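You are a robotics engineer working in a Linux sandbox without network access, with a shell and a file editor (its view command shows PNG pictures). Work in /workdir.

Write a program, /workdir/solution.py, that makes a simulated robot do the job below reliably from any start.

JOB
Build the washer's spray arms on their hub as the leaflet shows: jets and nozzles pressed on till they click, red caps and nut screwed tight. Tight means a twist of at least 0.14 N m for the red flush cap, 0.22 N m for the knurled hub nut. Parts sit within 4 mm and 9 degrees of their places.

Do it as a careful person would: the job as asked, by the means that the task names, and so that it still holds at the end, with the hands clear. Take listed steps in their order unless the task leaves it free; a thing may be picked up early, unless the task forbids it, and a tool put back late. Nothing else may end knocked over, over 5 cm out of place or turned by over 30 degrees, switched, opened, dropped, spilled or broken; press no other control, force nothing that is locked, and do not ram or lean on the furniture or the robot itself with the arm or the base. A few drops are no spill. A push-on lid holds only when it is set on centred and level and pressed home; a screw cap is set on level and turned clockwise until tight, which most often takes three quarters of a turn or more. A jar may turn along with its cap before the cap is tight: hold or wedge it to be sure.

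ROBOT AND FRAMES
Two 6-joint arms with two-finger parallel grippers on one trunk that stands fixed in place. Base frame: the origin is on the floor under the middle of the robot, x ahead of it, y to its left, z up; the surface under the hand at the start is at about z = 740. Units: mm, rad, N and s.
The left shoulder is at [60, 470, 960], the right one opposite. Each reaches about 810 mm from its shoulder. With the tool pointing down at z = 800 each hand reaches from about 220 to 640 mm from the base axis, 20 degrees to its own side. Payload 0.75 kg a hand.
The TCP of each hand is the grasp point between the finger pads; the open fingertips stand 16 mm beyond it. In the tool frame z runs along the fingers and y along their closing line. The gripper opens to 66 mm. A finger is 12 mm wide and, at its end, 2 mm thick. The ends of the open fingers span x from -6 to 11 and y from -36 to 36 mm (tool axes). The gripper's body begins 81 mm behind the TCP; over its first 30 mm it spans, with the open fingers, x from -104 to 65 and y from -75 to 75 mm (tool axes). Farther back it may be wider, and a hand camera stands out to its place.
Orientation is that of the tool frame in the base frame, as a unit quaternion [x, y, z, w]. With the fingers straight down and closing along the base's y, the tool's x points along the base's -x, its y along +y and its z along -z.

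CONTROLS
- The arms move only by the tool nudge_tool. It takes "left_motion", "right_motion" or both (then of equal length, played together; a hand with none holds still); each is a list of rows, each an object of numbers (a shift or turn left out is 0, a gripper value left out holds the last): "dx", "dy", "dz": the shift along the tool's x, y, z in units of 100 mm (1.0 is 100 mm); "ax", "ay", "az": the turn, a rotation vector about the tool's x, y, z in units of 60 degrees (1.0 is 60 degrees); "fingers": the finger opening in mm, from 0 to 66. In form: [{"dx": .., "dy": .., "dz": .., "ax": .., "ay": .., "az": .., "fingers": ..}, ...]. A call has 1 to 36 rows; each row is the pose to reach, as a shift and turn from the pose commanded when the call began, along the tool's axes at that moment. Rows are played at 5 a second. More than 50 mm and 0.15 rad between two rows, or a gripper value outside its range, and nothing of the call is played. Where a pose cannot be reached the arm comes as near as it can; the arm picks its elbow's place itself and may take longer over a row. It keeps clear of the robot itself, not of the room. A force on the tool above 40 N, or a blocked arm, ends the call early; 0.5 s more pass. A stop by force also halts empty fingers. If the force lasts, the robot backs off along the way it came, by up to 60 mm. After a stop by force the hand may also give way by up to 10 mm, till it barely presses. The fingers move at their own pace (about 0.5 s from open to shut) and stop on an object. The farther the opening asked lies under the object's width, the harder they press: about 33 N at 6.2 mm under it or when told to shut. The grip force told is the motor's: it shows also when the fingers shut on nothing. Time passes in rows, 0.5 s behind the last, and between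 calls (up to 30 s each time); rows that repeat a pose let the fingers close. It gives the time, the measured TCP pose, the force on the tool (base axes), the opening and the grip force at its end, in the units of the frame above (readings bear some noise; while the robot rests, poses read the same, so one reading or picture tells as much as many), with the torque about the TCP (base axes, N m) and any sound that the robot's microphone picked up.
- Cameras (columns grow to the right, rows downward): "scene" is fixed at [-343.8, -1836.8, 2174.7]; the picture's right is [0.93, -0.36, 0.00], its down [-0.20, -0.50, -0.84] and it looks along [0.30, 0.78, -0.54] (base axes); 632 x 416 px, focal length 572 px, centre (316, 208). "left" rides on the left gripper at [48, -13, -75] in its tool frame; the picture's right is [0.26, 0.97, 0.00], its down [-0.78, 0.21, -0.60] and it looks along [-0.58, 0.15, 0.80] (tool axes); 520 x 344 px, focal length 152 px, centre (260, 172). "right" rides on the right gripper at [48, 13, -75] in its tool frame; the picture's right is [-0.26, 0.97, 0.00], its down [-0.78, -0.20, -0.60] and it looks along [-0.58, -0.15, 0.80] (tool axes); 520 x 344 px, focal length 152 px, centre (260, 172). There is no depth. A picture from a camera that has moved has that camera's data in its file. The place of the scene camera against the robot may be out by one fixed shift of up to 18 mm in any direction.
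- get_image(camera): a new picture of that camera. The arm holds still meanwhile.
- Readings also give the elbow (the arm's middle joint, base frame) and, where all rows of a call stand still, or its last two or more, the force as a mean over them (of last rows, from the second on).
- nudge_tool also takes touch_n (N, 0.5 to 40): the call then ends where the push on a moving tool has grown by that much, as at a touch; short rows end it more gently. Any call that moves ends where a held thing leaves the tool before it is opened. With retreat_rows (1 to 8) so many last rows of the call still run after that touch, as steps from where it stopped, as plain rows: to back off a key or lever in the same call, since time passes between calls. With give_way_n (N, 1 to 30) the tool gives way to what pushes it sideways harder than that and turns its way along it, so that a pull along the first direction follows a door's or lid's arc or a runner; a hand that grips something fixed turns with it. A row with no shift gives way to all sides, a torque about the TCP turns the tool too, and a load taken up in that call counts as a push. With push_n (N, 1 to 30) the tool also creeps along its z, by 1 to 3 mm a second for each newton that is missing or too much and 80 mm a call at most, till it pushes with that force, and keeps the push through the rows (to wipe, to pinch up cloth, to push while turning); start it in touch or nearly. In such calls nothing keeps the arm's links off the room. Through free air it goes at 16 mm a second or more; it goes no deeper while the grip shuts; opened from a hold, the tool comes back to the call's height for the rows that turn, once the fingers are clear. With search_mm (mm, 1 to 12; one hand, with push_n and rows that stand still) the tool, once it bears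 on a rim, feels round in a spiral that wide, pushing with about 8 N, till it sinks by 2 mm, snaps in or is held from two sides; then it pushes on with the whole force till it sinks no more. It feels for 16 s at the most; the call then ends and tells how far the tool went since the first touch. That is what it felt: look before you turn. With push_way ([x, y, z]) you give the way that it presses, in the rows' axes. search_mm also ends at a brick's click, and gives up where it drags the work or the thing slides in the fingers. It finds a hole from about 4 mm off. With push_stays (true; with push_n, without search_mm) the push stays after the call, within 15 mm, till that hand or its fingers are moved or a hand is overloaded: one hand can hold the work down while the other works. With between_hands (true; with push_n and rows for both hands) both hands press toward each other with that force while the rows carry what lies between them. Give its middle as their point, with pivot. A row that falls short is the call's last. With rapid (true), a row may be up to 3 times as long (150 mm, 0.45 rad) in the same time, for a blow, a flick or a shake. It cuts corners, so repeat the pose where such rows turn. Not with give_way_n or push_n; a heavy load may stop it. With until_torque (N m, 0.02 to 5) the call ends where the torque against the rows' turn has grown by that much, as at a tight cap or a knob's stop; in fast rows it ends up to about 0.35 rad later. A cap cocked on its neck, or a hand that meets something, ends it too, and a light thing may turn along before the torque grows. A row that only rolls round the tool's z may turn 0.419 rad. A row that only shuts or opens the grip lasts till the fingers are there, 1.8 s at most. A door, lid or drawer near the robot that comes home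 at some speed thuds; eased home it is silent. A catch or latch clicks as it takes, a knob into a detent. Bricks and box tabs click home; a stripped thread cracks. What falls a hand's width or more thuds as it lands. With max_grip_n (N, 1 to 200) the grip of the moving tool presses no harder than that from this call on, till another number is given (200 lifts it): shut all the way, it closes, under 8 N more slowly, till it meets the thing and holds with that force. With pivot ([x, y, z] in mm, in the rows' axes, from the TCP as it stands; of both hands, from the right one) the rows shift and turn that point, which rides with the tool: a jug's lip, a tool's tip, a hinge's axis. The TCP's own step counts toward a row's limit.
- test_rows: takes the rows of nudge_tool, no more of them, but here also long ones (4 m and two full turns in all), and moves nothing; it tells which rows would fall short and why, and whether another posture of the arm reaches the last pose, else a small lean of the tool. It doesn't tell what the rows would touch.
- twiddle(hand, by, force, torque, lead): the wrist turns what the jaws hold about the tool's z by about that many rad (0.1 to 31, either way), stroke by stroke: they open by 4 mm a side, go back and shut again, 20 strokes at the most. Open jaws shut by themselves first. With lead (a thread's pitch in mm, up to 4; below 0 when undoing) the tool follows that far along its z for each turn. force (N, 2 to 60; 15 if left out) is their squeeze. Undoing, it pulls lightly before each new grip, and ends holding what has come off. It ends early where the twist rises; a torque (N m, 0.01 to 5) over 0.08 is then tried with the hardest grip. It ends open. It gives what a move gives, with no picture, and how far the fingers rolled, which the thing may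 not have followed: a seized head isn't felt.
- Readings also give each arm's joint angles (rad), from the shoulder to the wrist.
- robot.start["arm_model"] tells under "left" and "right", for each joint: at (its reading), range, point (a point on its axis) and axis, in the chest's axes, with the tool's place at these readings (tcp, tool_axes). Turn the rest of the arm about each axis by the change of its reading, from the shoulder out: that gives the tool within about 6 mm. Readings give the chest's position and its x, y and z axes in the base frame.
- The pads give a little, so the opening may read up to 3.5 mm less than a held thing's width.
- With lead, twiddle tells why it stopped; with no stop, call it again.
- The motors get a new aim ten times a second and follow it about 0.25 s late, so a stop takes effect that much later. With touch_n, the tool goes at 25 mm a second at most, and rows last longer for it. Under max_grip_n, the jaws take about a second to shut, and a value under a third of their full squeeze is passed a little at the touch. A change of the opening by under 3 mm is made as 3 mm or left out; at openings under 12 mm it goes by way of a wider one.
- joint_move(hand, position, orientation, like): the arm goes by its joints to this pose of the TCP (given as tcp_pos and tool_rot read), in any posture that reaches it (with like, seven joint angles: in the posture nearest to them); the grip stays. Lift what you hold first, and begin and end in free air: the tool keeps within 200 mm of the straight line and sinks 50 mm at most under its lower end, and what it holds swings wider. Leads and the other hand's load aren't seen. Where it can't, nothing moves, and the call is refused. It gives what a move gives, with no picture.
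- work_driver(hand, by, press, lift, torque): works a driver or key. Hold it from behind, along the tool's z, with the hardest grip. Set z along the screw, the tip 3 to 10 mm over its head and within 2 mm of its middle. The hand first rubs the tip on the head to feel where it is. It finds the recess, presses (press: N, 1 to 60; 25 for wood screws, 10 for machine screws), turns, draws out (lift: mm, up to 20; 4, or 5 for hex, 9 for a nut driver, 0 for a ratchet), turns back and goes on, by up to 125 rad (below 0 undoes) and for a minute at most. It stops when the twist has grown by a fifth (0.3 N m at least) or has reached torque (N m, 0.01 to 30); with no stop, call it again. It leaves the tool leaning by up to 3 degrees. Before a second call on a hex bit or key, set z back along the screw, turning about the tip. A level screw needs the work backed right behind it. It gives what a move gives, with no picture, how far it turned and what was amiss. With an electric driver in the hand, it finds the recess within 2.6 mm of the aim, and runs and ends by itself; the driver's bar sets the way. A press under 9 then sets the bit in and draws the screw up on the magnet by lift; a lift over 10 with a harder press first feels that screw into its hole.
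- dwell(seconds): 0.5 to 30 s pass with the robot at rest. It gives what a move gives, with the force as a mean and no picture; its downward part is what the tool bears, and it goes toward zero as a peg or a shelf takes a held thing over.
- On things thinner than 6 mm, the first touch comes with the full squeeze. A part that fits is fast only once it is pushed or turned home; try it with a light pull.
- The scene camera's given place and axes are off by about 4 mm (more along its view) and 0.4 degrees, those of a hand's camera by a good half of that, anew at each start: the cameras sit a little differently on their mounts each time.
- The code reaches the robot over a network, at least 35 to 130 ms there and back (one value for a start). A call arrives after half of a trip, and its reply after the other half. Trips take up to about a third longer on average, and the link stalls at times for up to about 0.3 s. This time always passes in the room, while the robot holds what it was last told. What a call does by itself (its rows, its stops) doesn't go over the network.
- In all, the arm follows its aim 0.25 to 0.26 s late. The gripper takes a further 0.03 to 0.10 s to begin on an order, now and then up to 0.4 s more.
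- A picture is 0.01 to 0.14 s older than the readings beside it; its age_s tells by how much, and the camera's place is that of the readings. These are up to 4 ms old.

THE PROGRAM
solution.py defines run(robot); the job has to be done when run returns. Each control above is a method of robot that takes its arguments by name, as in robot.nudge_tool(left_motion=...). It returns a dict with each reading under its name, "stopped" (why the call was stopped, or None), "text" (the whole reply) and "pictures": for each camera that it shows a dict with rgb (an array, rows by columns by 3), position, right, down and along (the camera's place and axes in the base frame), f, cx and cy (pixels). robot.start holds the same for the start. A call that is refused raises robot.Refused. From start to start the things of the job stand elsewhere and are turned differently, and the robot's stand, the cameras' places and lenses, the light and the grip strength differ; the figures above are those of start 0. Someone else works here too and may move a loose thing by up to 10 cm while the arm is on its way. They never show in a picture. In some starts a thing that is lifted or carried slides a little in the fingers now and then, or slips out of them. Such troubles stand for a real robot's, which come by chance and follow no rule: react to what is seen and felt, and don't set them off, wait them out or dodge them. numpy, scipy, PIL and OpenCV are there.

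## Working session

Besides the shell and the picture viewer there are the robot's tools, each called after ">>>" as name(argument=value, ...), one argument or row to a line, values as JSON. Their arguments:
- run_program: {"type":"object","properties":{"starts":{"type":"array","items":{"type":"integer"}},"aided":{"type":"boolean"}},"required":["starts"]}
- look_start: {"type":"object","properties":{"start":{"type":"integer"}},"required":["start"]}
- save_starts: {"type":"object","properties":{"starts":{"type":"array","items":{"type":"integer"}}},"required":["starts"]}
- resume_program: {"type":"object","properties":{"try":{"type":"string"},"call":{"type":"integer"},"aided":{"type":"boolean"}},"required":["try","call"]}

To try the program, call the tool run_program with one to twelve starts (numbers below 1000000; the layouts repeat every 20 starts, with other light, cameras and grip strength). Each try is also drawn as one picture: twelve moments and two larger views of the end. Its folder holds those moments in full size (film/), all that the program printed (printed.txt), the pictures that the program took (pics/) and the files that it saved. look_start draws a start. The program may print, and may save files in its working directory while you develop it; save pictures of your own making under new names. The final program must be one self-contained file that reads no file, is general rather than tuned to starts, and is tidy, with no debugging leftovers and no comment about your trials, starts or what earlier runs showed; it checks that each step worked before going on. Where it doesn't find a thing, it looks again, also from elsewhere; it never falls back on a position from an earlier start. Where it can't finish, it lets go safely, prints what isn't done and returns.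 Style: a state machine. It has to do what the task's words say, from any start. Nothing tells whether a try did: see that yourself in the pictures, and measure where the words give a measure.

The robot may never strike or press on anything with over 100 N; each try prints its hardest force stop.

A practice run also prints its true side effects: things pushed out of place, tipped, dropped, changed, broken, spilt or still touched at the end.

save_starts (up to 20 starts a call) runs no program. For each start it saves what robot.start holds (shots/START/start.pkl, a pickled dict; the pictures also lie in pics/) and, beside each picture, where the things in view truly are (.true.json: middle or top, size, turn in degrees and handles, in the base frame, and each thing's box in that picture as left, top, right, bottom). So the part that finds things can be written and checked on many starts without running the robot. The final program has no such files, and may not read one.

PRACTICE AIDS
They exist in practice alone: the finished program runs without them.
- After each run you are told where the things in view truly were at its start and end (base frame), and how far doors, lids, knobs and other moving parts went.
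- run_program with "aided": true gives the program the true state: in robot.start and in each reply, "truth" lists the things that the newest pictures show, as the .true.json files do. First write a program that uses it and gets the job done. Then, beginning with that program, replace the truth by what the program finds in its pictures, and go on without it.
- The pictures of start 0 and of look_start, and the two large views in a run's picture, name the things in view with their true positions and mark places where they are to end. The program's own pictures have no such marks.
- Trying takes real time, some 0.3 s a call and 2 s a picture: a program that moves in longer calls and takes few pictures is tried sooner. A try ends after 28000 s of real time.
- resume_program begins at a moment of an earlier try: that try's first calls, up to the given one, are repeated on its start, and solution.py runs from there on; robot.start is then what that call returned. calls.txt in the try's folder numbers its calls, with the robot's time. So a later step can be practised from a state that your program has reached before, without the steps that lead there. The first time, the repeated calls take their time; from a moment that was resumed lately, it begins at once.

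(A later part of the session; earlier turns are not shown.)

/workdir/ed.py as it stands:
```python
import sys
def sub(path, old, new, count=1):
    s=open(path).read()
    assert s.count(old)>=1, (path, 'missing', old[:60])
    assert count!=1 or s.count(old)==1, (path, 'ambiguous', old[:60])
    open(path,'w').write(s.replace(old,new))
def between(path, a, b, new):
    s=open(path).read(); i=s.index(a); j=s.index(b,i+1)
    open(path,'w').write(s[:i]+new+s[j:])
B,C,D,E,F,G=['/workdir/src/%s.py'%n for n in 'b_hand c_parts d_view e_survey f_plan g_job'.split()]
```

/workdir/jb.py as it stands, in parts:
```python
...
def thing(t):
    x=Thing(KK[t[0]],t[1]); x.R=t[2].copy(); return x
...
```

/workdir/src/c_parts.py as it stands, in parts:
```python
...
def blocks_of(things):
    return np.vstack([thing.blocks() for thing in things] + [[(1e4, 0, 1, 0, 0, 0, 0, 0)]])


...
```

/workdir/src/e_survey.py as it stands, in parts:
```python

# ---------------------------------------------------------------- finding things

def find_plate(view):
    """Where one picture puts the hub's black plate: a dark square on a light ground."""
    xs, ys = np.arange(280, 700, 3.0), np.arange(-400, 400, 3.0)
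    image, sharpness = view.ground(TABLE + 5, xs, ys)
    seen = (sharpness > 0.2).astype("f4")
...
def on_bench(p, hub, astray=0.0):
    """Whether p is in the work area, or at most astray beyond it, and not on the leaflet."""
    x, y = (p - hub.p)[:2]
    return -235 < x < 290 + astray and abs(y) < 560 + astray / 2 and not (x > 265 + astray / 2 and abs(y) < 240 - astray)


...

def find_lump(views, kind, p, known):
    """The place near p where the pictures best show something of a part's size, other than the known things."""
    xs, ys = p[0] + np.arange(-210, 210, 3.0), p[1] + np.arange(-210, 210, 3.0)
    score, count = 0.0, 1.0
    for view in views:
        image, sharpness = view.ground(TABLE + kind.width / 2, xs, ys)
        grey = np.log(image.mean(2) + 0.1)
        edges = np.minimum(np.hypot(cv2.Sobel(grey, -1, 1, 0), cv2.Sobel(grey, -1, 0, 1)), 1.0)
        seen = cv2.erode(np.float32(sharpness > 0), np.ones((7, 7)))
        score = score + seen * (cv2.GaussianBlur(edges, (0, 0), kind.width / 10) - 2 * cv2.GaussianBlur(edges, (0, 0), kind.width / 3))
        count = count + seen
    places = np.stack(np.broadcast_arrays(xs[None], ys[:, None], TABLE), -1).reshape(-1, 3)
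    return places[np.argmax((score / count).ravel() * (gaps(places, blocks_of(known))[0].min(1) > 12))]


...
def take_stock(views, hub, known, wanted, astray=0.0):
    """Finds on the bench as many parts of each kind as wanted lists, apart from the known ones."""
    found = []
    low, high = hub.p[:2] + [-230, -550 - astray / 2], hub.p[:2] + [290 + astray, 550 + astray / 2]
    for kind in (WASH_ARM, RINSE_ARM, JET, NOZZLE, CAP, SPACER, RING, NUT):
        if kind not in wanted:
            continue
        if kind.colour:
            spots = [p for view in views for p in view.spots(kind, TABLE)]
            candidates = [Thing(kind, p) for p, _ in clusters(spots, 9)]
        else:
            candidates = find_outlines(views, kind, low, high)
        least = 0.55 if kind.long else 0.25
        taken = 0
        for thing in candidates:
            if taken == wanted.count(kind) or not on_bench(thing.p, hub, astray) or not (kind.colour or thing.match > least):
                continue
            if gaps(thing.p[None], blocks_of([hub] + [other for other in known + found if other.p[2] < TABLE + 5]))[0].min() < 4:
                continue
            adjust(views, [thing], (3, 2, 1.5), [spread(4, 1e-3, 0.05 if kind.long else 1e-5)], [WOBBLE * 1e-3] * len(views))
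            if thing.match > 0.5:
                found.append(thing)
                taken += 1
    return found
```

```bash
cd /workdir && sed -n 1,430p src/g_job.py
```

```text
# ---------------------------------------------------------------- the job

# Poses of the left hand (x, y, z, heading, tilt) that show its half of the bench, and swings and tilts that show the hub.
BENCH_POSES = ((330, 120, 960, -60, 0), (400, 60, 940, -30, 20), (380, -40, 930, -80, 30), (470, 160, 960, -70, 5),
               (560, 110, 930, -25, 35), (430, 180, 920, 5, 45), (570, 300, 950, -60, 10), (620, 450, 940, 10, 15),
               (450, 360, 960, 40, 0), (450, 560, 960, -10, -10), (310, 480, 960, 30, -5), (300, 280, 950, -20, -15))
HUB_POSES = ((0, 15), (-40, 35), (0, 50), (50, 35), (30, 10))
SEARCH_STEPS = [(0, 0)] + [(r * math.cos(a), r * math.sin(a)) for r, count in ((1.9, 6), (3.6, 11))
                           for a in np.arange(count) * 2 * math.pi / count]
# Where a part is aimed at its peg, landing by landing: mm ahead and to the left of the place that is seen.
AIMS = [(0, 0), (0, 0), (-1.3, 0), (1.3, 0), (0, 1.3), (0, -1.3), (0, 0), (-1.5, 1.5), (1.5, -1.5), (-1.5, -1.5), (1.5, 1.5)]
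ATTEMPTS = 15                                               # setbacks at one seat
ASTRAY = 110.0                                              # mm by which a part may be off the work area
PIECE = rad(16)                                             # of a turning stroke, between two readings of the twist
PROUD = {JET: 1.0, NOZZLE: 5.0, CAP: 2.5, NUT: 7.5}         # mm above its seat, before it is pressed or screwed
RIM = {JET: 5.2, NOZZLE: 11.2, CAP: 5.6}                    # mm above its seat, from where on it may stand on the rim
PITCH = {CAP: 0.85, NUT: 1.25}                              # mm a turn
HOME = 2.8                                                  # mm above its seat, up to which a part counts as home
LEAN = rad(5)                                               # up to which a part counts as upright
SKEW = rad(0.8)                                             # up to which an arm counts as straight
PLAY = {WASH_ARM: 0.05, RINSE_ARM: 0.12}                    # rad by which an arm tips on the shaft


class Seat:
    """A place in the assembly: on the hub, or along the arm that sits in the seat host."""

    def __init__(self, kind, height, entry, host=None, offset=0.0, turn=0.0):
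        self.kind, self.height, self.entry = kind, height, entry
        self.host, self.offset, self.turn = host, offset, turn
        self.part, self.done, self.failures = None, False, 0
        self.landings, self.squarings, self.turned, self.shunned = 0, 0, 0.0, set()

    def on(self, carrier):
        return Thing(self.kind, carrier.at([self.offset, 0, self.height]), carrier.yaw + self.turn)


def leaflet():
    """The seats in the order in which the leaflet fills them."""
    wash, rinse = Seat(WASH_ARM, 39, SHAFT_TOP, turn=math.pi / 2), Seat(RINSE_ARM, 89, SHAFT_TOP)
    return [Seat(RING, 30, SHAFT_TOP), wash, *[Seat(JET, 24, 33, wash, x) for x in JET_PEGS],
            *[Seat(CAP, 24, 33, wash, x) for x in CAP_STUDS], Seat(SPACER, 63, SHAFT_TOP), rinse,
            *[Seat(NOZZLE, 16, 24, rinse, x) for x in NOZZLE_PEGS], Seat(RING, 105, SHAFT_TOP), Seat(NUT, 114, STUD_TOP)]


class Job:
    """The state machine. Each state is a method that returns the next state, or None at the end."""

    def __init__(self, robot):
        self.robot = robot
        self.hands = [Hand(robot, "left"), Hand(robot, "right")]
        self.cameras = {hand: Camera(hand) for hand in self.hands}
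        self.hand = self.hands[0]
        self.seats = leaflet()
        self.seat = self.seats[0]
        self.hub, self.loose = None, []
        self.part = self.move = self.hold = None
        self.local = self.place = self.posture = None
        self.reviewed, self.aligned = True, False

    def run(self):
        state = self.survey
        while state:
            try:
                state = state()
            except (Setback, self.robot.Refused) as trouble:
                print(f"{self.seat.kind.name}: {trouble}")
                self.seat.failures += 1
                state = None if state == self.finish else self.finish if self.seat.failures > ATTEMPTS + 4 else self.recover
        self.report()

    # ------------------------------------------------------------ what is where

    def carrier(self, seat):
        return seat.host.part if seat.host else self.hub

    def straight_place(self, seat):
        return seat.on(seat.host.on(self.hub) if seat.host else self.hub)

    def measure(self, views, host):
        """The hub, or the arm in the seat host, as pictures taken near it show it."""
        if host:
            return measure_carrier(views, host.part, [seat for seat in self.seats if seat.done and seat.host is host])
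        hub = measure_carrier(views, self.hub, [])
        for arm in [seat for seat in self.seats if seat.done and seat.kind.long][-1:]:
            hub.p[:2] = (hub.p[:2] + self.measure(views, arm).p[:2]) / 2
        return hub

    def mounted(self):
        return [seat.part for seat in self.seats if seat.part]

    def obstacles(self, without=None):
        """The blocks that a hand has to keep clear of, to take the part without: other parts, the hub,
        the robot's own stand, and wherever the leaflet may be."""
        stand = [(0, 0, 1, 0, 185, 650, 0, 840)]
        if self.hub is None:
            return np.array(stand + [(600, 0, 1, 0, 400, 800, 0, TABLE + STUD_TOP)], float)
        x, y = self.hub.p[:2]
        card = np.array([(x + 335 + 35 * step, y, 1, 0, 100, 300, 0, TABLE + 60 + 72 * step) for step in range(4)])
        if without:
            card = card[gaps(without.p[None], card)[0][0] > 45]
        things = [thing for thing in [self.hub] + self.loose + self.mounted() if thing is not without]
        return np.vstack([blocks_of(things), card, stand])

    # ------------------------------------------------------------ getting about

    def shortfall(self, tcp, R):
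        """How much higher the working hand, with what it holds, has to be to pass a pose safely."""
        points = hand_points(66)[::3]
        if self.hold:
            points = np.vstack([points, self.hold.kind.underside @ self.hold.R.T + self.hold.p])
        points = points @ R.T + tcp
        level, upright = gaps(points, self.obstacles(self.part if self.hold else None))
        return max(0.0, TABLE + 35 - points[:, 2].min(), (22 - upright - 3 * np.maximum(level - 35, 0)).max())

    def go(self, p, R, **options):
        """Takes the working hand to a pose, no higher over the bench than it has to."""
        self.hand.travel(self.hand.within_reach(p, R), R, self.shortfall, **options)

    def back_off(self):
        """Draws the working hand straight up into free air."""
        hand = self.hand
        path = hand.rise(hand.q, max(self.shortfall(*hand.pose()), 15))
        hand.goal = hand.pose(path[-1])
        hand.drive(path, free=False)
        hand.anchor()

    def park(self):
        self.go(np.array([300.0, 520.0 * self.hand.side, 1000.0]), tool_axes(0, 0))

    def use(self, hand):
        if hand is not self.hand:
            self.park()
            self.hand = hand

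    def shoot(self):
        return self.cameras[self.hand].shoot()

    def carry(self, p, heading, **options):
        self.hand.line(*self.hold.tool_pose(p, heading), **options)

    def held_at(self):
        return self.hold.part_pose(*self.hand.pose())[0]

    def let_go(self):
        """Opens the fingers and draws them up past the part."""
        hold, self.hold = self.hold, None
        self.hand.relax(rest=0)
        self.hand.set_fingers(hold.kind.jaws)
        p, R = self.hand.goal
        self.hand.line(self.hand.within_reach(p + hold.way_out(R) * (hold.kind.height + 12), R), step=8)

    # ------------------------------------------------------------ states

    def look_from(self, hand, poses):
        """Pictures from some poses, each tipped a little where the wrist would be straight."""
        self.use(hand)
        views = []
        for p, axes in poses:
            for R in (axes, axes @ rot_y(0.2), axes @ rot_y(-0.2)):
                q = hand.angles(hand.within_reach(p, R), R)
                if q is not None and abs(q[4]) > 0.15:
                    self.go(p, R, fingers=66, rest=2)
                    views.append(self.shoot())
                    break
        return views

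    def pose_to_see(self, hand, p, swing, tilt, distance):
        """A pose from which the hand's camera has a place in plain view, short of the fingers."""
        heading = hand.azimuth(p) + rad(swing)
        R = tool_axes(heading, rad(tilt))
        tcp = p - distance * tool_axes(heading, rad(tilt + 8))[:, 2] - R @ self.cameras[hand].mount
        return np.r_[tcp[:2], max(tcp[2], TABLE + STUD_TOP + 45)], R

    def view_bench(self):
        """Pictures of the whole bench from both hands, turned a little further at each attempt."""
        turn = 12 * ((self.seat.failures + 1) % 3 - 1)
        return [view for hand in sorted(self.hands, key=lambda hand: hand is not self.hand) for view in self.look_from(
            hand, [(np.array([x, y * hand.side, z], float), tool_axes(rad(heading + turn) * hand.side, rad(tilt)))
                   for x, y, z, heading, tilt in BENCH_POSES])]

    def survey(self):
        """Looks the bench over with both hands, calibrates them and lists the parts."""
        for self.hand in self.hands:
            self.hand.anchor()
            self.park()
        views = self.view_bench()
        for camera in self.cameras.values():
            own = [view for view in views if view.camera is camera]
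            camera.learn_white(own)
            camera.learn_mount(own[:6])
        middle = find_hub(views)[0].p
        for hand in self.hands:
            views += self.look_from(hand, [self.pose_to_see(hand, middle, swing * hand.side, tilt, 270) for swing, tilt in HUB_POSES])
        self.hub = calibrate(self.hands, views)
        for hand in self.hands:
            hand.goal = hand.pose()
        self.loose = take_stock(views, self.hub, [], [seat.kind for seat in self.seats])
        return self.choose

    def choose(self):
        """Picks the next seat, a part for it and a way to bring it there."""
        self.seat = seat = next((seat for seat in self.seats if not seat.done), None)
        if seat is None:
            self.seat = self.seats[-1]
            return self.finish if self.aligned else self.align
        if seat.failures >= ATTEMPTS:
            return self.finish
        self.part = seat.part
        if seat.part:
            return self.search
        if seat.kind is not NOZZLE and not self.reviewed:
            return self.review
        if seat.kind.long and self.clear_the_way():
            return self.fetch
        parts = [part for part in self.loose if part.kind is seat.kind]
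        if not parts:
            raise Setback("none is in sight")
        lift = max(seat.entry + 20 - seat.height, 30)
        goal = Options(self.hands, seat.on(self.carrier(seat)), self.obstacles(), lift)
        goal.ways = {way: (1.5 * cost + 2 * (way in seat.shunned), heading) for way, (cost, heading) in goal.ways.items()}
        picks = {part: Options(self.hands, part, self.obstacles(part)) for part in parts}
        moves = {part: picks[part].move_to(goal) for part in parts}
        self.part = min(parts, key=lambda part: (moves[part].cost, picks[part].cost()))
        self.move = moves[self.part]
        if self.move.cost > 5 + goal.cost():
            self.move = cheapest([self.move, self.by_way_of_bench(picks[self.part], goal)])
        if seat.kind.long and (self.move.cost == math.inf or room_around(self.part, [self.hub] + self.mounted()) < 2):
            return self.draw_out
        if self.move.cost == math.inf:
            raise Setback("no hand can bring it to its place")
        return self.fetch

    def fits_on_bench(self, place):
        x, y = place.at(place.kind.underside)[:, :2].T
        return x.min() > 205 and x.max() < self.hub.p[0] + 220 and abs(y - self.hub.p[1]).max() < 500

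    def free_places(self, part):
        """Places on the bench with room for a part, also once both arms are on the hub."""
        others = [thing for thing in [self.hub] + self.loose if thing is not part]
        arms = [self.straight_place(seat) for seat in self.seats if seat.kind.long and seat.kind is not part.kind]
        places = []
        for x, y in itertools.product(np.arange(-185, 130, 35), np.arange(-400, 401, 40)):
            for yaw in np.arange(0, math.pi, rad(15)) if part.kind.long else [0.0]:
                place = Thing(part.kind, self.hub.at([x, y, 0]), yaw)
                if self.fits_on_bench(place) and norm(place.p - part.p) > 30:
                    above = self.mounted() if part.kind.long else arms
                    place.match = min(room_around(place, others), room_around(place, above), 45)
                    if place.match > 14:
                        places.append(place)
        return places

    def by_way_of_bench(self, pick, goal=None):
        """A move that puts a part down where it is easy to take, for goal if one is given."""
        takers = [hand for (hand, _), (cost, _) in (goal or pick).ways.items() if cost < (goal or pick).cost() + 2]
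        givers = [hand for (hand, _), (cost, _) in pick.ways.items() if cost < pick.cost() + 2]

        def unhandiness(place):
            reach = [min(self.wrist_reach(hand, place) for hand in hands or self.hands) for hands in (givers, takers)]
            return max(*reach, 430) - 2 * place.match

        moves = []
        for place in sorted(self.free_places(pick.place), key=unhandiness)[:24 if pick.place.kind.long else 6]:
            there = Options(self.hands, place, self.obstacles(pick.place))
            move = pick.move_to(there)
            moves.append(move._replace(cost=move.cost + 4 + (there.move_to(goal).cost if goal else there.cost())))
        return cheapest(moves)

    @staticmethod
    def wrist_reach(hand, place):
        """How far from the shoulder the wrist is when the hand, somewhat tilted, takes a part."""
        away = (place.p - shoulder(hand.side))[:2]
        if not place.kind.long:
            return norm(away) - 110
        return min(norm(away + sign * 110 * place.R[:2, 0]) for sign in (1, -1))

    def clear_the_way(self):
        """Plans to move a loose part that would be hard to reach once the next arm is on the hub and fitted out."""
        arm = [self.straight_place(seat) for seat in self.seats if self.seat in (seat, seat.host)]
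        for part in self.loose:
            if part.kind is not self.seat.kind and room_around(part, arm) < 90:
                blocks = np.vstack([self.obstacles(part), blocks_of(arm) + [0, 0, 0, 0, 0, 0, 3, 0]])
                if room_around(part, arm) < 8 or Options(self.hands, part, blocks).cost() > 8:
                    self.part, self.move = part, self.by_way_of_bench(Options(self.hands, part, self.obstacles(part)))
                    if self.move.cost < math.inf:
                        return True
        return False

    def end_grip(self, arm, blocks):
        """The cost, hold and heading of the best grip near an end of an arm, and the way from its middle to there."""
        lever = arm.R[:, 0] * (arm.kind.length / 2 - 45)
        plans = [(cost + (hand is not self.hand), Hold(hand, arm.kind, tilt), heading, end) for end in (lever, -lever)
                 for (hand, tilt), (cost, heading) in Options(self.hands, Thing(arm.kind, arm.p + end, arm.yaw), blocks).ways.items()]
        return min(plans, key=lambda plan: plan[0], default=(math.inf, None, 0.0, lever))

    def draw_out(self):
        """Slides an arm that lies too near the assembly to be lifted away from it, by one end."""
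        part, blocks = self.part, self.obstacles(self.part)
        self.seat.failures += 1
        cost, hold, heading, end = self.end_grip(part, blocks)
        if cost == math.inf:
            raise Setback("no hand can take hold of it")

        def merit(shift):
            steps = [Thing(part.kind, part.p + shift * share, part.yaw) for share in (0.3, 0.6, 1)]
            free = self.fits_on_bench(steps[-1]) and all(hold.cost(step.p + end, heading, blocks, 30) < math.inf for step in steps)
            return free, sum(room_around(step, [self.hub] + self.mounted()) for step in steps)

        shift = max((rot_z(rad(way)) @ [by, 0, 0] for way in range(0, 360, 20) for by in (0, 35, 70)), key=merit)
        self.use(hold.hand)
        self.go(*hold.tool_pose(part.p + end + UP * 30, heading), fingers=part.kind.jaws, rest=2)
        self.hand.line(*hold.tool_pose(part.p + end, heading), step=6)
        self.hand.set_fingers(0, 4)
        self.hand.line(self.hand.goal[0] + shift + UP * 2, free=False)
        self.hold, part.p = hold, part.p + shift
        self.let_go()
        return self.search

    def fetch(self):
        """Looks at the part from two heights, takes it and lifts it."""
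        part, hold, hand = self.part, self.move.hold, self.move.hold.hand
        kind, planned = part.kind, Thing(part.kind, part.p, part.yaw)
        self.use(hand)

        def pose(height):
            turned = wrap(part.yaw - planned.yaw, math.pi) if kind.long else 0.0
            return hold.tool_pose(part.p + UP * height, self.move.pick_heading + turned)

        self.go(*pose(kind.height + 55), fingers=kind.jaws, rest=2)
        views = [self.shoot()]
        if not sight(views, part):
            raise Setback(f"the {kind.name} is not where it was")
        if norm(part.p - planned.p) > 8 or abs(wrap(part.yaw - planned.yaw)) > 0.1:
            return self.choose
        hand.line(*pose(kind.height + 14), rest=2)
        views.append(self.shoot())
        if not sight(views, part):
            raise Setback(f"the {kind.name} is not where it was")
        self.pick(hold, *pose(0))
        return self.put_down if self.move.place.p[2] < TABLE + 5 else self.line_up

    def pick(self, hold, tcp, R):
        """Comes down to a pose, shuts the fingers on the part and lifts it a little."""
        hand = self.hand
        hand.line(tcp + UP * 5, R, step=6)
        hand.line(tcp, R, step=3)
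        hand.settle(1.6)
        self.grip(hold, self.part.p)
        hand.line(hand.goal[0] + UP * 15, step=5, rest=0)

    def grip(self, hold, p):
        """Shuts the fingers on a part that stands at p."""
        hand, kind = hold.hand, hold.kind
        hand.set_fingers(0, 4)
        if not kind.width - 4 < hand.opening < kind.width + hold.slack:
            raise Setback(f"the fingers shut to {hand.opening:.0f} mm")
        tcp, R = hand.pose()
        hold.p = R.T @ (p - tcp) * [1, 0, 1]
        hold.taken = hold.p, hold.R
        self.hold, hand.heard = hold, ""
        hand.relax(rest=0)

    def holds_on(self):
        return self.hold is not None and self.hand.opening > self.hold.kind.width - 6

    def look_at_load(self):
        """Takes a picture, reads from it how the part sits in the fingers, and blanks the part out."""
        if not self.holds_on():
            raise Setback("it has left the fingers")
        view, hold = self.shoot(), self.hold
        tcp, R = view.tool
        taken, upright = tcp + R @ hold.taken[0], R @ hold.taken[1]
        axes = block_diag(upright, R)
        doubt = axes @ np.diag(np.array([1.2, 1.2, 1.1, 0.015, 0.05, 0.015]) ** 2) @ axes.T
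        fits = []
        for slid in (0, 4, -4, 8, -8, 12, 16):
            part = Thing(hold.kind, taken - UP * slid)
            part.R = upright
            adjust([view], [part], (6, 4, 3, 2, 1.5), [doubt], [WOBBLE * 1e-4])
            fits.append((part.match - 0.1 * (slid != 0) - 0.01 * norm(part.p - taken + UP * slid) ** 2, part))
            if fits[-1][0] > 0.8:
                break
        part = max(fits, key=lambda fit: fit[0])[1]
        hold.seen = part.match > (0.4 if hold.kind.long else 0.45)
        if hold.seen:
            hold.p, hold.R = R.T @ (part.p - tcp), R.T @ part.R
        view.mask(part.at(hold.kind.hull))
        return view

    def set_aside(self):
        """Finds room on the bench for the part in the hand."""
        hold, blocks = self.hold, self.obstacles(self.part)
        self.seat.shunned.add((hold.hand, hold.tilt))
        places = sorted(self.free_places(self.part), key=lambda place: self.wrist_reach(hold.hand, place) - 3 * place.match)
        self.move = cheapest(Move(cost, hold, heading, place, heading)
                             for place in places[:30] for cost, heading in [hold.best_heading(place, blocks)])
        if self.move.cost == math.inf:
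            raise Setback("there is no room to put it down")
        return self.put_down

    def put_down(self):
        """Sets the held part on the bench; the more slowly if it is not seen to sit upright in the fingers."""
        hold, place, heading = self.hold, self.move.place, self.move.place_heading
        self.go(*hold.tool_pose(place.p + UP * 25, heading), rest=2)
        if not isinstance(hold, (Pinch, Askew)):
            self.look_at_load()
        for height in (5, -1.5) if hold.seen else (17, 11, 5, -1.5):
            if not self.hand.blocked():
                self.carry(place.p + UP * height, heading, step=4, free=False)
        self.part.p, self.part.R = np.r_[self.held_at()[:2], TABLE], rot_z(heading)
        self.let_go()
        return self.choose if hold.seen else self.examine

    def line_up(self):
        """Looks at the seat from two heights and centres the part over it."""
        seat, hand, heading = self.seat, self.hand, self.move.place_heading
        local = carrier = self.carrier(seat)
        top = (seat.entry if seat.host else STUD_TOP) - seat.height
        aside = rot_z(heading) @ [0, 55 * hand.side, 0] if seat.kind.long else np.zeros(3)
        views = []
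        for offset in (aside + UP * (top + (28 if seat.kind.long else 42)), UP * (top + 14)):
            p, R = self.hold.tool_pose(seat.on(local).p + offset, heading)
            if views:
                hand.line(hand.within_reach(p, R), R, rest=2)
            else:
                self.go(p, R, rest=2)
            views.append(self.look_at_load())
            if not self.hold.sound():
                seat.failures += 1
```

```bash
cd /workdir && sed -n 430,850p src/g_job.py
```

```text
                seat.failures += 1
                return self.set_aside
            local = self.measure(views, seat.host)
        if seat.host:
            carrier.R = local.R
            local.p = local.p + rot_z(heading) @ [*AIMS[seat.landings % len(AIMS)], 0]
        self.local, self.place = local, seat.on(local)
        self.carry(self.place.p + UP * (seat.entry - seat.height + 4), heading, step=5)
        hand.settle(1.3)
        if hand.blocked():
            raise Setback("it meets something above its seat")
        return self.set_on if seat.host else self.slide_on

    def slide_on(self):
        """Leads a part down the shaft or the stud, feeling round if it lands on the rim."""
        seat, hand, heading = self.seat, self.hand, self.move.place_heading
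        mouth, bottom = self.place.p + UP * (seat.entry - seat.height), self.place.p[2] + PROUD.get(seat.kind, 0)
        depth = min(11.0, mouth[2] - bottom)
        for step in SEARCH_STEPS:
            p, R = self.hold.tool_pose(mouth + [*step, -depth], heading)
            if any(step):
                hand.come_down(p, R, depth + 6, rest=2, free=False)
            else:
                hand.line(p, R, step=3, rest=2, free=False)
            if self.held_at()[2] < mouth[2] - 0.57 * depth:
                break
        else:
            raise Setback("it does not go on")
        axis, before = self.held_at()[:2], math.inf
        while bottom + 2 < self.held_at()[2] < before - 4:
            before = self.held_at()[2]
            self.carry(np.r_[axis, max(before - 14, bottom - 1.5)], heading, step=3.5, free=False)
        if self.held_at()[2] > bottom + 9:
            self.hold.strained = True
            raise Setback("it jams on the shaft")
        seat.done = seat.kind is RING and self.held_at()[2] < bottom + 4 and self.holds_on()
        self.install()
        self.let_go()
        return self.tighten if seat.kind is NUT else self.choose if seat.done else self.check

    def install(self):
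        place = self.seat.on(self.carrier(self.seat))
        self.part.p, self.part.R, self.seat.part = place.p, place.R, self.part
        self.loose.remove(self.part)

    def on_peg(self, proud, tip):
        """The tool's pose with the held part proud of its seat, when the arm has tipped under it by tip.
        Tipping wedges the arm straight on the shaft."""
        seat, arm = self.seat, self.seat.host.kind
        askew = wrap(self.local.yaw - seat.host.on(self.hub).yaw)
        swung = Thing(arm, self.local.p, self.local.yaw - askew * tip / PLAY[arm])
        about = swung.R[:, 1] * np.sign(seat.offset)
        pivot = swung.at([0, 0, seat.height / 2])
        p = pivot + from_rotvec(about * tip) @ (seat.on(swung).p + UP * proud - pivot) + UP * 18 * tip
        for share in (1, 0.7, 0.4, 0):
            R = from_rotvec(about * tip * share) @ self.hold.tool_pose(p, self.move.place_heading)[1]
            q = self.hand.angles(p - R @ self.hold.p, R, self.hand.q[3])
            if q is not None and q[2] > 0.5:
                break
        return p - R @ self.hold.p, R

    def bear_down(self, newtons):
        """Pushes the held part onto the tipped arm. Gives how far it then is from sitting home."""
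        hand, tip = self.hand, PLAY[self.seat.host.kind]
        home = self.on_peg(0, tip)[0]
        outward = (self.place.p - self.hub.p) * [1, 1, 0] / abs(self.seat.offset)
        hand.follow([self.on_peg(max((hand.pose()[0] - home)[2] - 0.5, -5), tip)], push=-newtons * (UP + tip * outward),
                    rest=2, free=False, way=[0, 1, 0, 0, 0, 0])
        return hand.pose()[0] - home

    def land(self):
        """Lowers the held part onto its peg or stud, and on till the arm has tipped as far as its play allows."""
        seat = self.seat
        proud, play = PROUD[seat.kind], PLAY[seat.host.kind]
        self.hand.follow([self.on_peg(height, 0) for height in np.arange(proud, seat.entry - seat.height + 2, 3)[::-1]]
                         + [self.on_peg(proud, tip) for tip in np.linspace(0, play, 5)[1:]] + [self.on_peg(proud - 1.5, play)],
                         rest=2, free=False)
        self.bear_down(4)
        return self.bear_down(4)[2]

    def comes_off(self):
        """Tries the held part with a light pull."""
        self.hand.relax(rest=0)
        self.hand.line(self.hand.goal[0] + UP * (self.place.p[2] + 28 - self.held_at()[2]), step=5, rest=2, free=False)
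        return self.hand.miss()[2] > -8

    def set_on(self):
        """Sets a part on its peg or stud and makes sure that it does not stand on the rim."""
        kind = self.seat.kind
        self.seat.landings += 1
        if self.land() > RIM[kind] + 0.2 * min(self.seat.landings, 5):
            if self.comes_off():
                raise Setback("it stood on the rim")
            self.land()
        if kind is not CAP:
            return self.press
        self.install()
        self.level_arm(self.place.p + UP * PROUD[CAP], self.move.place_heading)
        return self.tighten

    def clicked(self):
        return self.seat.kind in (JET, NOZZLE) and any(sound in self.hand.heard for sound in ("snap", "click"))

    def press(self):
        """Presses a jet or a nozzle on, ever harder, till it clicks. A nozzle that stays high is off centre;
        one that goes aside or too deep is slipping off its peg."""
        seat, nozzle = self.seat, self.seat.kind is NOZZLE
        self.reviewed &= not nozzle
        for newtons in (8, 12, 16, 19) if nozzle else (8, 12, 16, 19, 22):
            miss = self.bear_down(newtons)
            if self.clicked():
                self.install()
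                self.level_arm(self.place.p, self.move.place_heading)
                return self.check
            self.hold.strained = nozzle and (miss[2] < -2 or norm(miss[:2]) > 5 or newtons == 19)
            if self.hold.strained or nozzle and newtons == 12 and miss[2] > 5.5 + 0.5 * seat.landings:
                break
        raise Setback("it did not click")

    def level_arm(self, p, heading):
        """Leads an arm back, by the part held on it near p, to lie level and straight, and lets go."""
        seat = self.seat
        across = seat.host.on(self.hub).R[:, 1]
        self.carry(p + across * (across @ (self.straight_place(seat).p - p)), heading, step=3, free=False)
        self.swing_arm(seat)
        self.let_go()

    def swing_arm(self, seat):
        """Notes that the arm under a seat has followed the part held on it."""
        arm, lever = seat.host.part, (self.held_at() - self.hub.p) * np.sign(seat.offset)
        arm.R = rot_z(math.atan2(lever[1], lever[0]))
        for other in self.seats:
            if other.part and other.host is seat.host:
                other.part.p = other.on(arm).p

    def plan_strokes(self, seat, sweeps):
        """The hold, first heading and sweep that suit a seated part best."""
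        place, blocks = seat.on(self.carrier(seat)), self.obstacles(seat.part)
        plans = []
        for sweep in sweeps:
            for (hand, tilt), (cost, heading) in Options(self.hands, place, blocks, 30, sweep).ways.items():
                plans.append((cost + 6 / (sweep + 0.1) + (hand is not self.hand), Hold(hand, place.kind, tilt), heading, sweep))
        cost, *plan = min(plans, key=lambda plan: plan[0])
        if cost == math.inf:
            raise Setback("no hand can take hold of it")
        return plan

    def straddle(self, part, hold, heading):
        """Brings the open fingers round a part of the assembly."""
        self.use(hold.hand)
        self.go(*hold.tool_pose(part.p + UP * 30, heading), fingers=part.kind.jaws, rest=2)
        sight([self.shoot()], part, 5 if self.seat.host else 2, 1.0)
        self.hand.line(*hold.tool_pose(part.p, heading), step=5)

    def stroke(self, heading, sweep, stiff):
        """Turns the held part clockwise in short pieces till it resists. Gives the twist after each piece."""
        hand, middle, twists = self.hand, self.held_at(), []
        while len(twists) < round(sweep / PIECE):
            headings = heading - PIECE * (len(twists) + np.array([1, 2, 3]) / 3)
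            hand.follow([self.hold.tool_pose(middle, h) for h in headings], rest=0, free=False)
            twists.append(hand.torque[2])
            if twists[-1] > stiff and len(twists) > 1 or abs(hand.miss() @ rot_z(headings[-1])[:, 0]) > 4:
                break
        return twists

    def tighten(self):
        """Turns a cap or the nut stroke by stroke till it resists, and does so again under a fresh grip."""
        seat, part = self.seat, self.seat.part
        plan, first, sweep = self.plan_strokes(seat, (8 * PIECE, 6 * PIECE, 3 * PIECE))
        hand, floor, resisted = plan.hand, seat.on(self.carrier(seat)).p[2], False

        def height():
            return floor + max(PROUD[part.kind] - PITCH[part.kind] * seat.turned / (2 * math.pi), 0)

        part.p[2] = height()
        self.straddle(part, plan, first)
        while seat.turned < 2 * math.pi * (PROUD[part.kind] / PITCH[part.kind] + 3 + seat.failures):
            part.p[2] = height()
            sight([self.shoot()], part, 3.5 if seat.host else 2, 0.5)
            hand.goal = plan.tool_pose(part.p, first)
            hand.settle(1.8, 2)
            self.grip(Hold(hand, part.kind, plan.tilt), part.p)
            stiff = 0.11 + 0.005 * hand.squeeze
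            twists = self.stroke(first, sweep, stiff)
            turned = len(twists) * PIECE
            seat.turned += turned
            part.p = self.held_at()
            if seat.host:
                self.swing_arm(seat)
            if resisted and twists[-1] > stiff and len(twists) <= 3:
                hand.relax(rest=0)
                if seat.host:
                    self.level_arm(np.r_[part.p[:2], floor], yaw_tilt(hand.goal[1])[0])
                else:
                    self.let_go()
                return self.check
            resisted = twists[-1] > stiff
            self.hold = None
            hand.relax(rest=0)
            hand.set_fingers(part.kind.jaws, 2)
            back = np.linspace(first - turned, first, 2 * len(twists) + 1)[1:]
            hand.follow([plan.tool_pose(part.p, heading) for heading in back])
        raise Setback("it does not get tight")

    def check(self):
        """Looks whether the part sits on its seat."""
        seat = self.seat
        place = seat.on(self.carrier(seat))
        seen = Thing(seat.kind, place.p, place.yaw)
        if not sight([self.shoot()], seen, 4 if seat.host else 1.5, 3) or seen.p[2] > place.p[2] + 3.5:
            raise Setback("it is not seen sitting home")
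        seat.part.p, seat.part.R = place.p, seen.R
        seat.done = True
        return self.choose

    def standing(self, views, seat):
        """The part that pictures show on a seat, or None, and how far it stands proud of it."""
        place = seat.on(self.measure(views, seat.host) if seat.host else self.hub)
        found = find_on_axis(views, place, seat.entry - seat.height + 8)
        return found, found.p[2] - place.p[2] if found else math.inf

    def review(self):
        """Looks from three sides whether the nozzles sit home and upright; work on one can lift its neighbours."""
        seats = [seat for seat in self.seats if seat.kind is NOZZLE]
        for half in (seats[:3], seats[3:]):
            self.seat, self.part = half[1], half[1].part
            views = self.look_around(self.part.p, 160)
            for seat in half:
                found, proud = self.standing(views, seat)
                seat.done = proud < HOME and found.lean < LEAN
        self.reviewed = True
        return self.choose

    def square_up(self):
        """Squeezes a part on its seat along the way that it leans, which stands it upright."""
        seat, part = self.seat, self.part
        seat.squarings += 1
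        blocks, across = self.obstacles(part), math.atan2(part.R[0, 2], -part.R[1, 2])
        holds = [Hold(hand, part.kind, tilt) for hand in self.hands for tilt in TILTS]
        plans = [(hold.cost(part.p, across + turn, blocks, 30) + (hold.hand is not self.hand) + 12 * math.sin(turn) ** 2,
                  hold, across + turn) for hold in holds for turn in np.radians(np.arange(0, 360, 15))]
        cost, hold, heading = min(plans, key=lambda plan: plan[0])
        if cost == math.inf:
            raise Setback("no hand can take hold of it")
        self.straddle(part, hold, heading)
        self.hand.settle(1.6)
        self.grip(hold, part.p)
        self.let_go()
        return self.search

    def align(self):
        """Leads the arms straight where they are askew within their play."""
        self.aligned, self.part = True, self.seat.part
        for seat in self.seats:
            if seat.kind.long:
                self.lead_straight(seat)
        return self.choose

    def lead_straight(self, seat):
        """Looks at an arm from above one end and leads it by that end. That may ease the nut, which is then tried again."""
        straight = seat.on(self.hub)
        cost, hold, heading, end = self.end_grip(straight, self.obstacles(seat.part))
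        if cost == math.inf:
            return
        self.use(hold.hand)
        overshoot = 0.0
        for attempt in range(3):
            self.go(*hold.tool_pose(straight.p + end + UP * 55, heading), fingers=seat.kind.jaws, rest=2)
            seen = self.measure([self.shoot()], seat)
            skew = wrap(seen.yaw - straight.yaw, math.pi)
            if abs(skew) < SKEW:
                break
            self.seats[-1].done = False
            overshoot -= np.clip(skew, -0.02, 0.02) if attempt else 0.0
            aim = target = seen.p + rot_z(overshoot) @ end
            self.hand.line(*hold.tool_pose(seen.p + end, heading), step=6)
            self.hand.set_fingers(0, 4)
            self.hold = hold
            for _ in range(3):
                miss = (self.held_at() - target) @ straight.R[:, 1]
                if abs(miss) > 0.7:
                    aim = aim - miss * straight.R[:, 1]
                    self.carry(aim, heading, rest=2, free=False)
            self.let_go()

    def recover(self):
        """Backs away from a setback, and goes on with the part in the hand or looks for it."""
        seat, hand = self.seat, self.hand
        hand.relax()
        if self.hold and not seat.part:
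            self.part.p = np.r_[self.held_at()[:2], TABLE]
            if self.clicked():
                self.install()
        if seat.part or not self.holds_on():
            self.hold = None
            hand.set_fingers(self.part.kind.jaws if self.part else 66)
        self.back_off()
        if self.hub is None:
            return self.survey if seat.failures < ATTEMPTS else self.finish
        if self.hold:
            again = seat.failures % 6 and seat.failures < ATTEMPTS and self.move.place.p[2] > TABLE + 5
            return self.line_up if again and not self.hold.strained else self.set_aside
        return self.search

    def look_around(self, p, distance, tilt=30):
        hand = self.hand if norm(p - shoulder(self.hand.side)) < 700 else self.hands[int(p[1] < 0)]
        turn = 17 * ((self.seat.failures + 1) % 3 - 1)
        return self.look_from(hand, [self.pose_to_see(hand, p, swing + turn, tilt, distance) for swing in (0, 50, -50)])

    def blank_assembly(self, views):
        for view, thing in itertools.product(views, [self.hub] + self.mounted()):
            view.mask(thing.at(thing.kind.hull))
        return views

    def find_loose(self, views, kind):
        """Looks in pictures for one more part on the bench."""
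        return take_stock(self.blank_assembly(views), self.hub, self.loose, [kind], ASTRAY)

    def find_toppled(self, views, part):
        """Looks in pictures for an arm or the nut, whose outlines change as they topple, near where it was."""
        kind, seen = part.kind, None
        if kind.long:
            seen = find_lie(views, kind, part.footing)
        elif kind is NUT:
            seen = find_posture(views, kind, find_lump(views, kind, part.footing, [self.hub] + self.loose))
        return [Thing(kind, seen.footing, seen.yaw)] if seen and seen.match > 0.6 else []

    def search(self):
        """Looks for a part: on its seat, then near where it was, then all over the bench."""
        seat = self.seat
        self.part = part = self.part or Thing(seat.kind, self.hub.p)
        if seat.failures >= ATTEMPTS:
            return self.finish
        if part in self.loose:
            self.loose.remove(part)
        place = seat.on(self.carrier(seat))
        if part.kind is seat.kind and norm((part.p - place.p)[:2]) < 25:
            found, proud = self.standing(self.look_around(place.p, 160), seat)
            if found:
                part.p, part.R = found.p, found.R
                return self.square_up if found.lean > LEAN and seat.squarings < 3 else self.take_up(proud)
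        seat.part = None
        views = self.look_around(part.footing, 290, 15)
        found = self.find_loose(views, part.kind) or self.find_toppled(views, part) or self.find_loose(self.view_bench(), part.kind)
        if not found:
            raise Setback("it was not found again")
        self.loose += found
        self.part = found[0]
        return self.choose if part.kind.long and self.part.match > 0.85 else self.examine

    def examine(self):
        """Looks from three sides which way up a loose part is."""
        part = self.part
        if not part.kind.all_round:
            return self.choose
        if part.kind.long:
            seen = find_lie(self.blank_assembly(self.look_around(part.p, 290, 15)), part.kind, part.p)
        else:
            seen = find_posture(self.look_around(part.p, 170), part.kind, part.p)
        if seen is None:
            raise Setback(f"the {part.kind.name} is not seen clearly")
        self.posture, part.p, part.R = seen, seen.footing, rot_z(seen.yaw)
        if part.kind.long:
            upright = seen.R[2, 2] > 0.99 and abs(seen.R[2, 0]) < 0.03 and seen.p[2] < TABLE + 6
        else:
            upright = seen.R[2, 2] > 0.7 or part.kind is SPACER and seen.R[2, 2] < -0.7
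        return self.choose if upright else self.turn_up

    def turn_up(self):
        """Takes a toppled part with the hand tilted one way, to set it down with the hand tilted the other way."""
        part, blocks, plans = self.part, self.obstacles(self.part), []
        self.seat.failures += 1
        free, plan = self.free_places(part), plan_levelling if part.kind.long else plan_righting
        for hand in self.hands:
            places = sorted(free, key=lambda place: abs(self.wrist_reach(hand, place) - 290) - 4 * place.match)
            plans += plan(hand, part.kind, self.posture, places[:60 if part.kind.long else 24:3], blocks)
        take, self.move = min(plans, key=lambda plan: plan[1].cost, default=(None, Move(math.inf)))
        if self.move.cost == math.inf or self.seat.failures > ATTEMPTS:
            raise Setback(f"the {part.kind.name} has toppled, and no hand can stand it up")
        self.use(take.hand)
        self.go(*take.tool_pose(part.p + UP * 45, self.move.pick_heading), fingers=take.kind.jaws, rest=2)
        views = [self.shoot()]
        adjust(views, [self.posture], (4, 3, 2, 1.5), [spread(3, 0.7, 0.01 if part.kind.long else 1e-5)], wobbles_of(views))
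        part.p = self.posture.footing
        self.pick(take, *take.tool_pose(part.p, self.move.pick_heading))
        self.hold = self.move.hold
        return self.put_down

    def take_up(self, proud):
        """Goes on with a part that was found on its seat, standing proud of it by so much."""
        seat = self.seat
        if seat.kind in PITCH and proud < PROUD[seat.kind] + 3.5:
            seat.part = self.part
            return self.tighten
        if seat.kind is RING or proud < HOME and (seat.part or not seat.host):
            seat.part, seat.done = self.part, True
        else:
            seat.part = None
            self.loose.append(self.part)
        return self.choose

    def finish(self):
        """Lets go, clears the work and says how far the job has got."""
        if self.hold:
            self.let_go()
        self.park()
        return None

    def report(self):
        missing = [seat.kind.name for seat in self.seats if not seat.done]
        print("Not done: " + ", ".join(missing) if missing else "The spray arms are built.")


def run(robot):
    Job(robot).run()
```

```bash
cd /workdir && cat > /tmp/e1.py <<'EOF'
from ed import *
sub(E, '''    return -235 < x < 290 + astray and abs(y)''', '''    return -FRONT + 8 < x < 290 + astray and abs(y)''')
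sub(E, '''# ---------------------------------------------------------------- finding things

''', '''# ---------------------------------------------------------------- finding things

FRONT = 220.0                                               # mm from the hub to the bench's near edge


''')
sub(E, '''    low, high = hub.p[:2] + [-230, -550 - astray / 2]''', '''    low, high = hub.p[:2] + [-FRONT, -550 - astray / 2]''')
sub(E, '''            if thing.match > 0.5:
                found.append(thing)''', '''            if thing.match > 0.5 and on_bench(thing.p, hub, astray):
                found.append(thing)''')
sub(E, '''def find_lump(views, kind, p, known):
    """The place near p where the pictures best show something of a part's size, other than the known things."""
    xs, ys = p[0] + np.arange(-210, 210, 3.0), p[1] + np.arange(-210, 210, 3.0)
''', '''def find_lump(views, kind, p, hub, known):
    """The place near p where the pictures best show something of a part's size, other than the known things."""
    xs, ys = max(p[0] - 210, hub.p[0] - FRONT + 8) + np.arange(0, 420, 3.0), p[1] + np.arange(-210, 210, 3.0)
''')
sub(E, '''blocks_of(known))[0].min(1) > 12))]''', '''blocks_of([hub] + known))[0].min(1) > 12))]''')
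sub(G, '''find_lump(views, kind, part.footing, [self.hub] + self.loose))''', '''find_lump(views, kind, part.footing, self.hub, self.loose))''')
sub(G, '''        return x.min() > 205 and x.max() < self.hub.p[0] + 220 and''', '''        return x.min() > max(205, self.hub.p[0] - FRONT + 5) and x.max() < self.hub.p[0] + 220 and''')
EOF
PYTHONPATH=.:$PYTHONPATH python3 /tmp/e1.py && cat v/h_nut.py && cat mkres.py && (echo "SPOTS=[(330,300,-60),(380,450,20),(300,380,-120)]; LOOKS=[(50,-40)]; SEARCH=1"; cat v/h_nut.py) > v/h.py; python3 mkres.py 45 64 9 v/h.py; cat mk.sh
```

```text
def hook(J):
    def truth(kind):
        for n,kw,r in LOG[::-1]:
            if isinstance(r,dict) and n=='get_image':
                c=[x for x in r.get('truth',[]) if kind.name in x['name']]
                if c: return {a:b for a,b in c[0].items() if a not in('name','box','size')}
    def start():
        J.seat=J.seats[-1]
        for n,(x,y,sw) in enumerate(SPOTS):
            part=J.part=[t for t in J.loose if t.kind is NUT][0]; hand=J.hands[0]; J.use(hand); blocks=J.obstacles(part)
            take,leave=Pinch(hand,NUT,rad(50),0),Pinch(hand,NUT,rad(-40),1)
            c,h=take.best_heading(part,blocks); place=Thing(NUT,[x,y,TABLE]); c2,h2=min((leave.cost(place.p,rad(sw+d),blocks,30)+abs(d)/5,rad(sw+d)) for d in range(-90,91,15)); print('stage',c,c2)
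            J.go(*take.tool_pose(part.p+UP*45,h),fingers=52,rest=2); sight([J.shoot()],part)
            J.pick(take,*take.tool_pose(part.p,h)); J.hold=leave; J.move=Move(0,leave,h,place,h2); J.put_down()
            true=part.p.copy()
            for k,(dx,dy) in enumerate(LOOKS):
                J.seat.failures=k; J.look_around(true+[dx,dy,0],290,15); print('  look',len(LOG)-1,truth(NUT))
            J.seat.failures=0; part.p=true+[LOOKS[0][0],LOOKS[0][1],0]
            state=J.search if SEARCH else J.examine
            if not SEARCH: part.p=true
            while state!=J.choose:
                try:
                    name=state.__name__; state=state(); print(' ',len(LOG)-1,name,'->',state.__name__,J.part.p,truth(NUT))
                except Setback as e:
                    print('  !',name,e); J.seat.failures+=1; state=J.recover
                    if J.seat.failures>2: return None
    J.survey=start
# dev: mkres.py RUN START SEAT [extra.py] -> solution.py that resumes at the first choose of that seat
from dv import *
import base64,subprocess
L,N=load(int(sys.argv[1]),int(sys.argv[2])); seat=int(sys.argv[3].lstrip('@'))
i,_,k=[x for x in N if x[0]<=seat and 'cal' in x[2]][-1] if sys.argv[3][0]=='@' else [x for x in N if x[1]=='<choose' and x[2]['seat']==min(seat,17)][-(seat>17)]
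st=dict(L[0][2]); st['pictures']={n:{a:(np.asarray(b).tolist()) for a,b in p.items() if a!='rgb'} for n,p in st['pictures'].items()}; st.pop('truth',None)
last={}
for h in('left','right'):
    j=i
    while not(isinstance(L[j][2],dict) and h+'_tcp_pos' in L[j][2]): j-=1
    last.update({a:b for a,b in L[j][2].items() if a.startswith(h)})
st0={a:b for a,b in st.items()}
blob=base64.b64encode(pickle.dumps((st0,last,k))).decode()
subprocess.run(['./mk.sh'])
open('solution.py','a').write('''
import base64
def _run(robot):
    st0,last,k=pickle.loads(base64.b64decode("%s"))
    robot.start=st0; LOG[0]=('start',{},st0); J=Job(robot); KK={x.name:x for x in list(globals().values()) if isinstance(x,Kind)}
    def th(t):
        x=Thing(KK[t[0]],t[1]); x.R=t[2].copy(); return x
    J.hub=th(k['hub']); J.loose=[th(t) for t in k['loose']]
    for s,t in zip(J.seats,k['mounted']): s.part=th(t); s.done=True
    for h in J.hands:
        h.errors,J.cameras[h].mount_error,J.cameras[h].white,h.forth,h.back=k['cal'][h.name]
        h.read(last); h.command=h.q-SAG*gravity_torque(h.side,h.q); h.goal=h.pose(); h.anchor()
    J.hand=[h for h in J.hands if h.name==k['hand']][0]
    J.survey=J.choose
    if 'hook' in globals(): hook(J)
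    J.run()
'''%blob+(open(sys.argv[4]).read() if len(sys.argv)>4 else ''))
print('resume try=%s call=%d'%(last_ if 0 else '%03d_start%s'%(int(sys.argv[1]),sys.argv[2]),i))
2159 solution.py
resume try=045_start64 call=658
#!/bin/sh
cd /workdir
cat src/a_kin.py src/b_hand.py src/c_parts.py src/d_view.py src/e_survey.py src/f_plan.py src/g_job.py > solution.py
[ "$1" = final ] || cat src/x_rec.py >> solution.py
python3 -c "import ast;ast.parse(open('solution.py').read())" && wc -l solution.py
```

>>> resume_program(
  try="045_start64",
  call=658,
  aided=true,
)

```text
start 64: the program ran to its end; ended at 1369 s after 148 calls; force stops 0; side effects: none; picture: runs/054_start64/film.png
truly, at the start (base frame, mm): grey wash arm middle [470.0, 245.0, 756.0], turned 0.0 degrees; black rinse arm middle [480.0, -429.0, 752.0], turned -40.0 degrees; green spacer middle [478.0, -155.0, 753.0], turned 122.0 degrees; white thrust ring middle [358.0, -108.0, 744.0], turned -175.0 degrees; white thrust ring middle [277.0, 149.0, 744.0], turned 38.0 degrees; blue jet middle [367.0, 19.0, 749.0], turned -7.0 degrees; blue jet middle [423.0, 184.0, 749.0], turned -112.0 degrees; blue jet middle [473.0, 476.0, 749.0], turned -138.0 degrees; blue jet middle [359.0, -45.0, 749.0], turned 82.0 degrees; red flush cap middle [371.0, 402.0, 748.0], turned -99.0 degrees; red flush cap middle [628.0, 359.0, 748.0], turned -120.0 degrees; yellow nozzle middle [663.0, -67.0, 748.0], turned -17.0 degrees; yellow nozzle middle [514.0, -233.0, 748.0], turned -41.0 degrees; yellow nozzle middle [624.0, 71.0, 748.0], turned -60.0 degrees; yellow nozzle middle [372.0, -239.0, 748.0], turned -57.0 degrees; yellow nozzle middle [553.0, -264.0, 748.0], turned 104.0 degrees
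truly, at the end (base frame, mm): grey wash arm middle [470.0, 0.0, 795.0], turned -93.0 degrees; black rinse arm middle [480.0, -429.0, 752.0], turned -40.0 degrees; green spacer middle [469.0, 0.0, 816.0], turned 105.0 degrees; white thrust ring middle [277.0, 149.0, 744.0], turned 38.0 degrees; blue jet middle [467.0, -50.0, 812.0], turned -7.0 degrees; blue jet middle [465.0, -95.0, 812.0], turned -176.0 degrees; blue jet middle [475.0, 95.0, 812.0], turned 179.0 degrees; blue jet middle [473.0, 50.0, 812.0], turned 92.0 degrees; red flush cap middle [478.0, 153.0, 811.0], turned -128.0 degrees; red flush cap middle [462.0, -153.0, 811.0], turned 167.0 degrees; yellow nozzle middle [663.0, -67.0, 748.0], turned -17.0 degrees; yellow nozzle middle [514.0, -233.0, 748.0], turned -41.0 degrees; yellow nozzle middle [624.0, 71.0, 748.0], turned -60.0 degrees; yellow nozzle middle [372.0, -239.0, 748.0], turned -57.0 degrees; yellow nozzle middle [553.0, -264.0, 748.0], turned 104.0 degrees; yellow nozzle middle [636.0, -210.0, 748.0], turned -14.0 degrees
stage 1.55634557980764 1.1649374052831871
  look 24 {'centre': [328.0, 294.0, 758.0], 'yaw': -150.0, 'tilt': 90, 'foot_top_z': [733.0, 783.0]}
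  30 search -> examine [324.5  298.13 740.  ] {'centre': [328.0, 294.0, 758.0], 'yaw': -150.0, 'tilt': 90, 'foot_top_z': [733.0, 783.0]}
  36 examine -> turn_up [324.02 299.04 740.  ] {'centre': [328.0, 294.0, 758.0], 'yaw': -150.0, 'tilt': 90, 'foot_top_z': [733.0, 783.0]}
  43 turn_up -> put_down [323.6  297.62 740.  ] {'centre': [328.0, 294.0, 758.0], 'yaw': -150.0, 'tilt': 90, 'foot_top_z': [733.0, 783.0]}
  51 put_down -> examine [386.22 163.8  740.  ] {'centre': [328.0, 294.0, 758.0], 'yaw': -150.0, 'tilt': 90, 'foot_top_z': [733.0, 783.0]}
  57 examine -> choose [386.49 163.61 740.  ] {'centre': [390.0, 159.0, 748.0], 'yaw': 179.0, 'tilt': 0, 'foot_top_z': [740.0, 757.0]}
stage 1.5563976547580554 1.1460799588949333
  look 78 {'centre': [382.0, 449.0, 758.0], 'yaw': -70.0, 'tilt': 90, 'foot_top_z': [733.0, 783.0]}
  84 search -> examine [725.94 172.84 740.  ] {'centre': [382.0, 449.0, 758.0], 'yaw': -70.0, 'tilt': 90, 'foot_top_z': [733.0, 783.0]}
  90 examine -> turn_up [739.02 179.74 740.  ] {'centre': [382.0, 449.0, 758.0], 'yaw': -70.0, 'tilt': 90, 'foot_top_z': [733.0, 783.0]}
  ! turn_up the hub nut has toppled, and no hand can stand it up
  93 recover -> search [739.02 179.74 740.  ] {'centre': [382.0, 449.0, 758.0], 'yaw': -70.0, 'tilt': 90, 'foot_top_z': [733.0, 783.0]}
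  ! search it was not found again
Not done: rinse arm, yellow nozzle, yellow nozzle, yellow nozzle, yellow nozzle, yellow nozzle, yellow nozzle, white ring, hub nut
```

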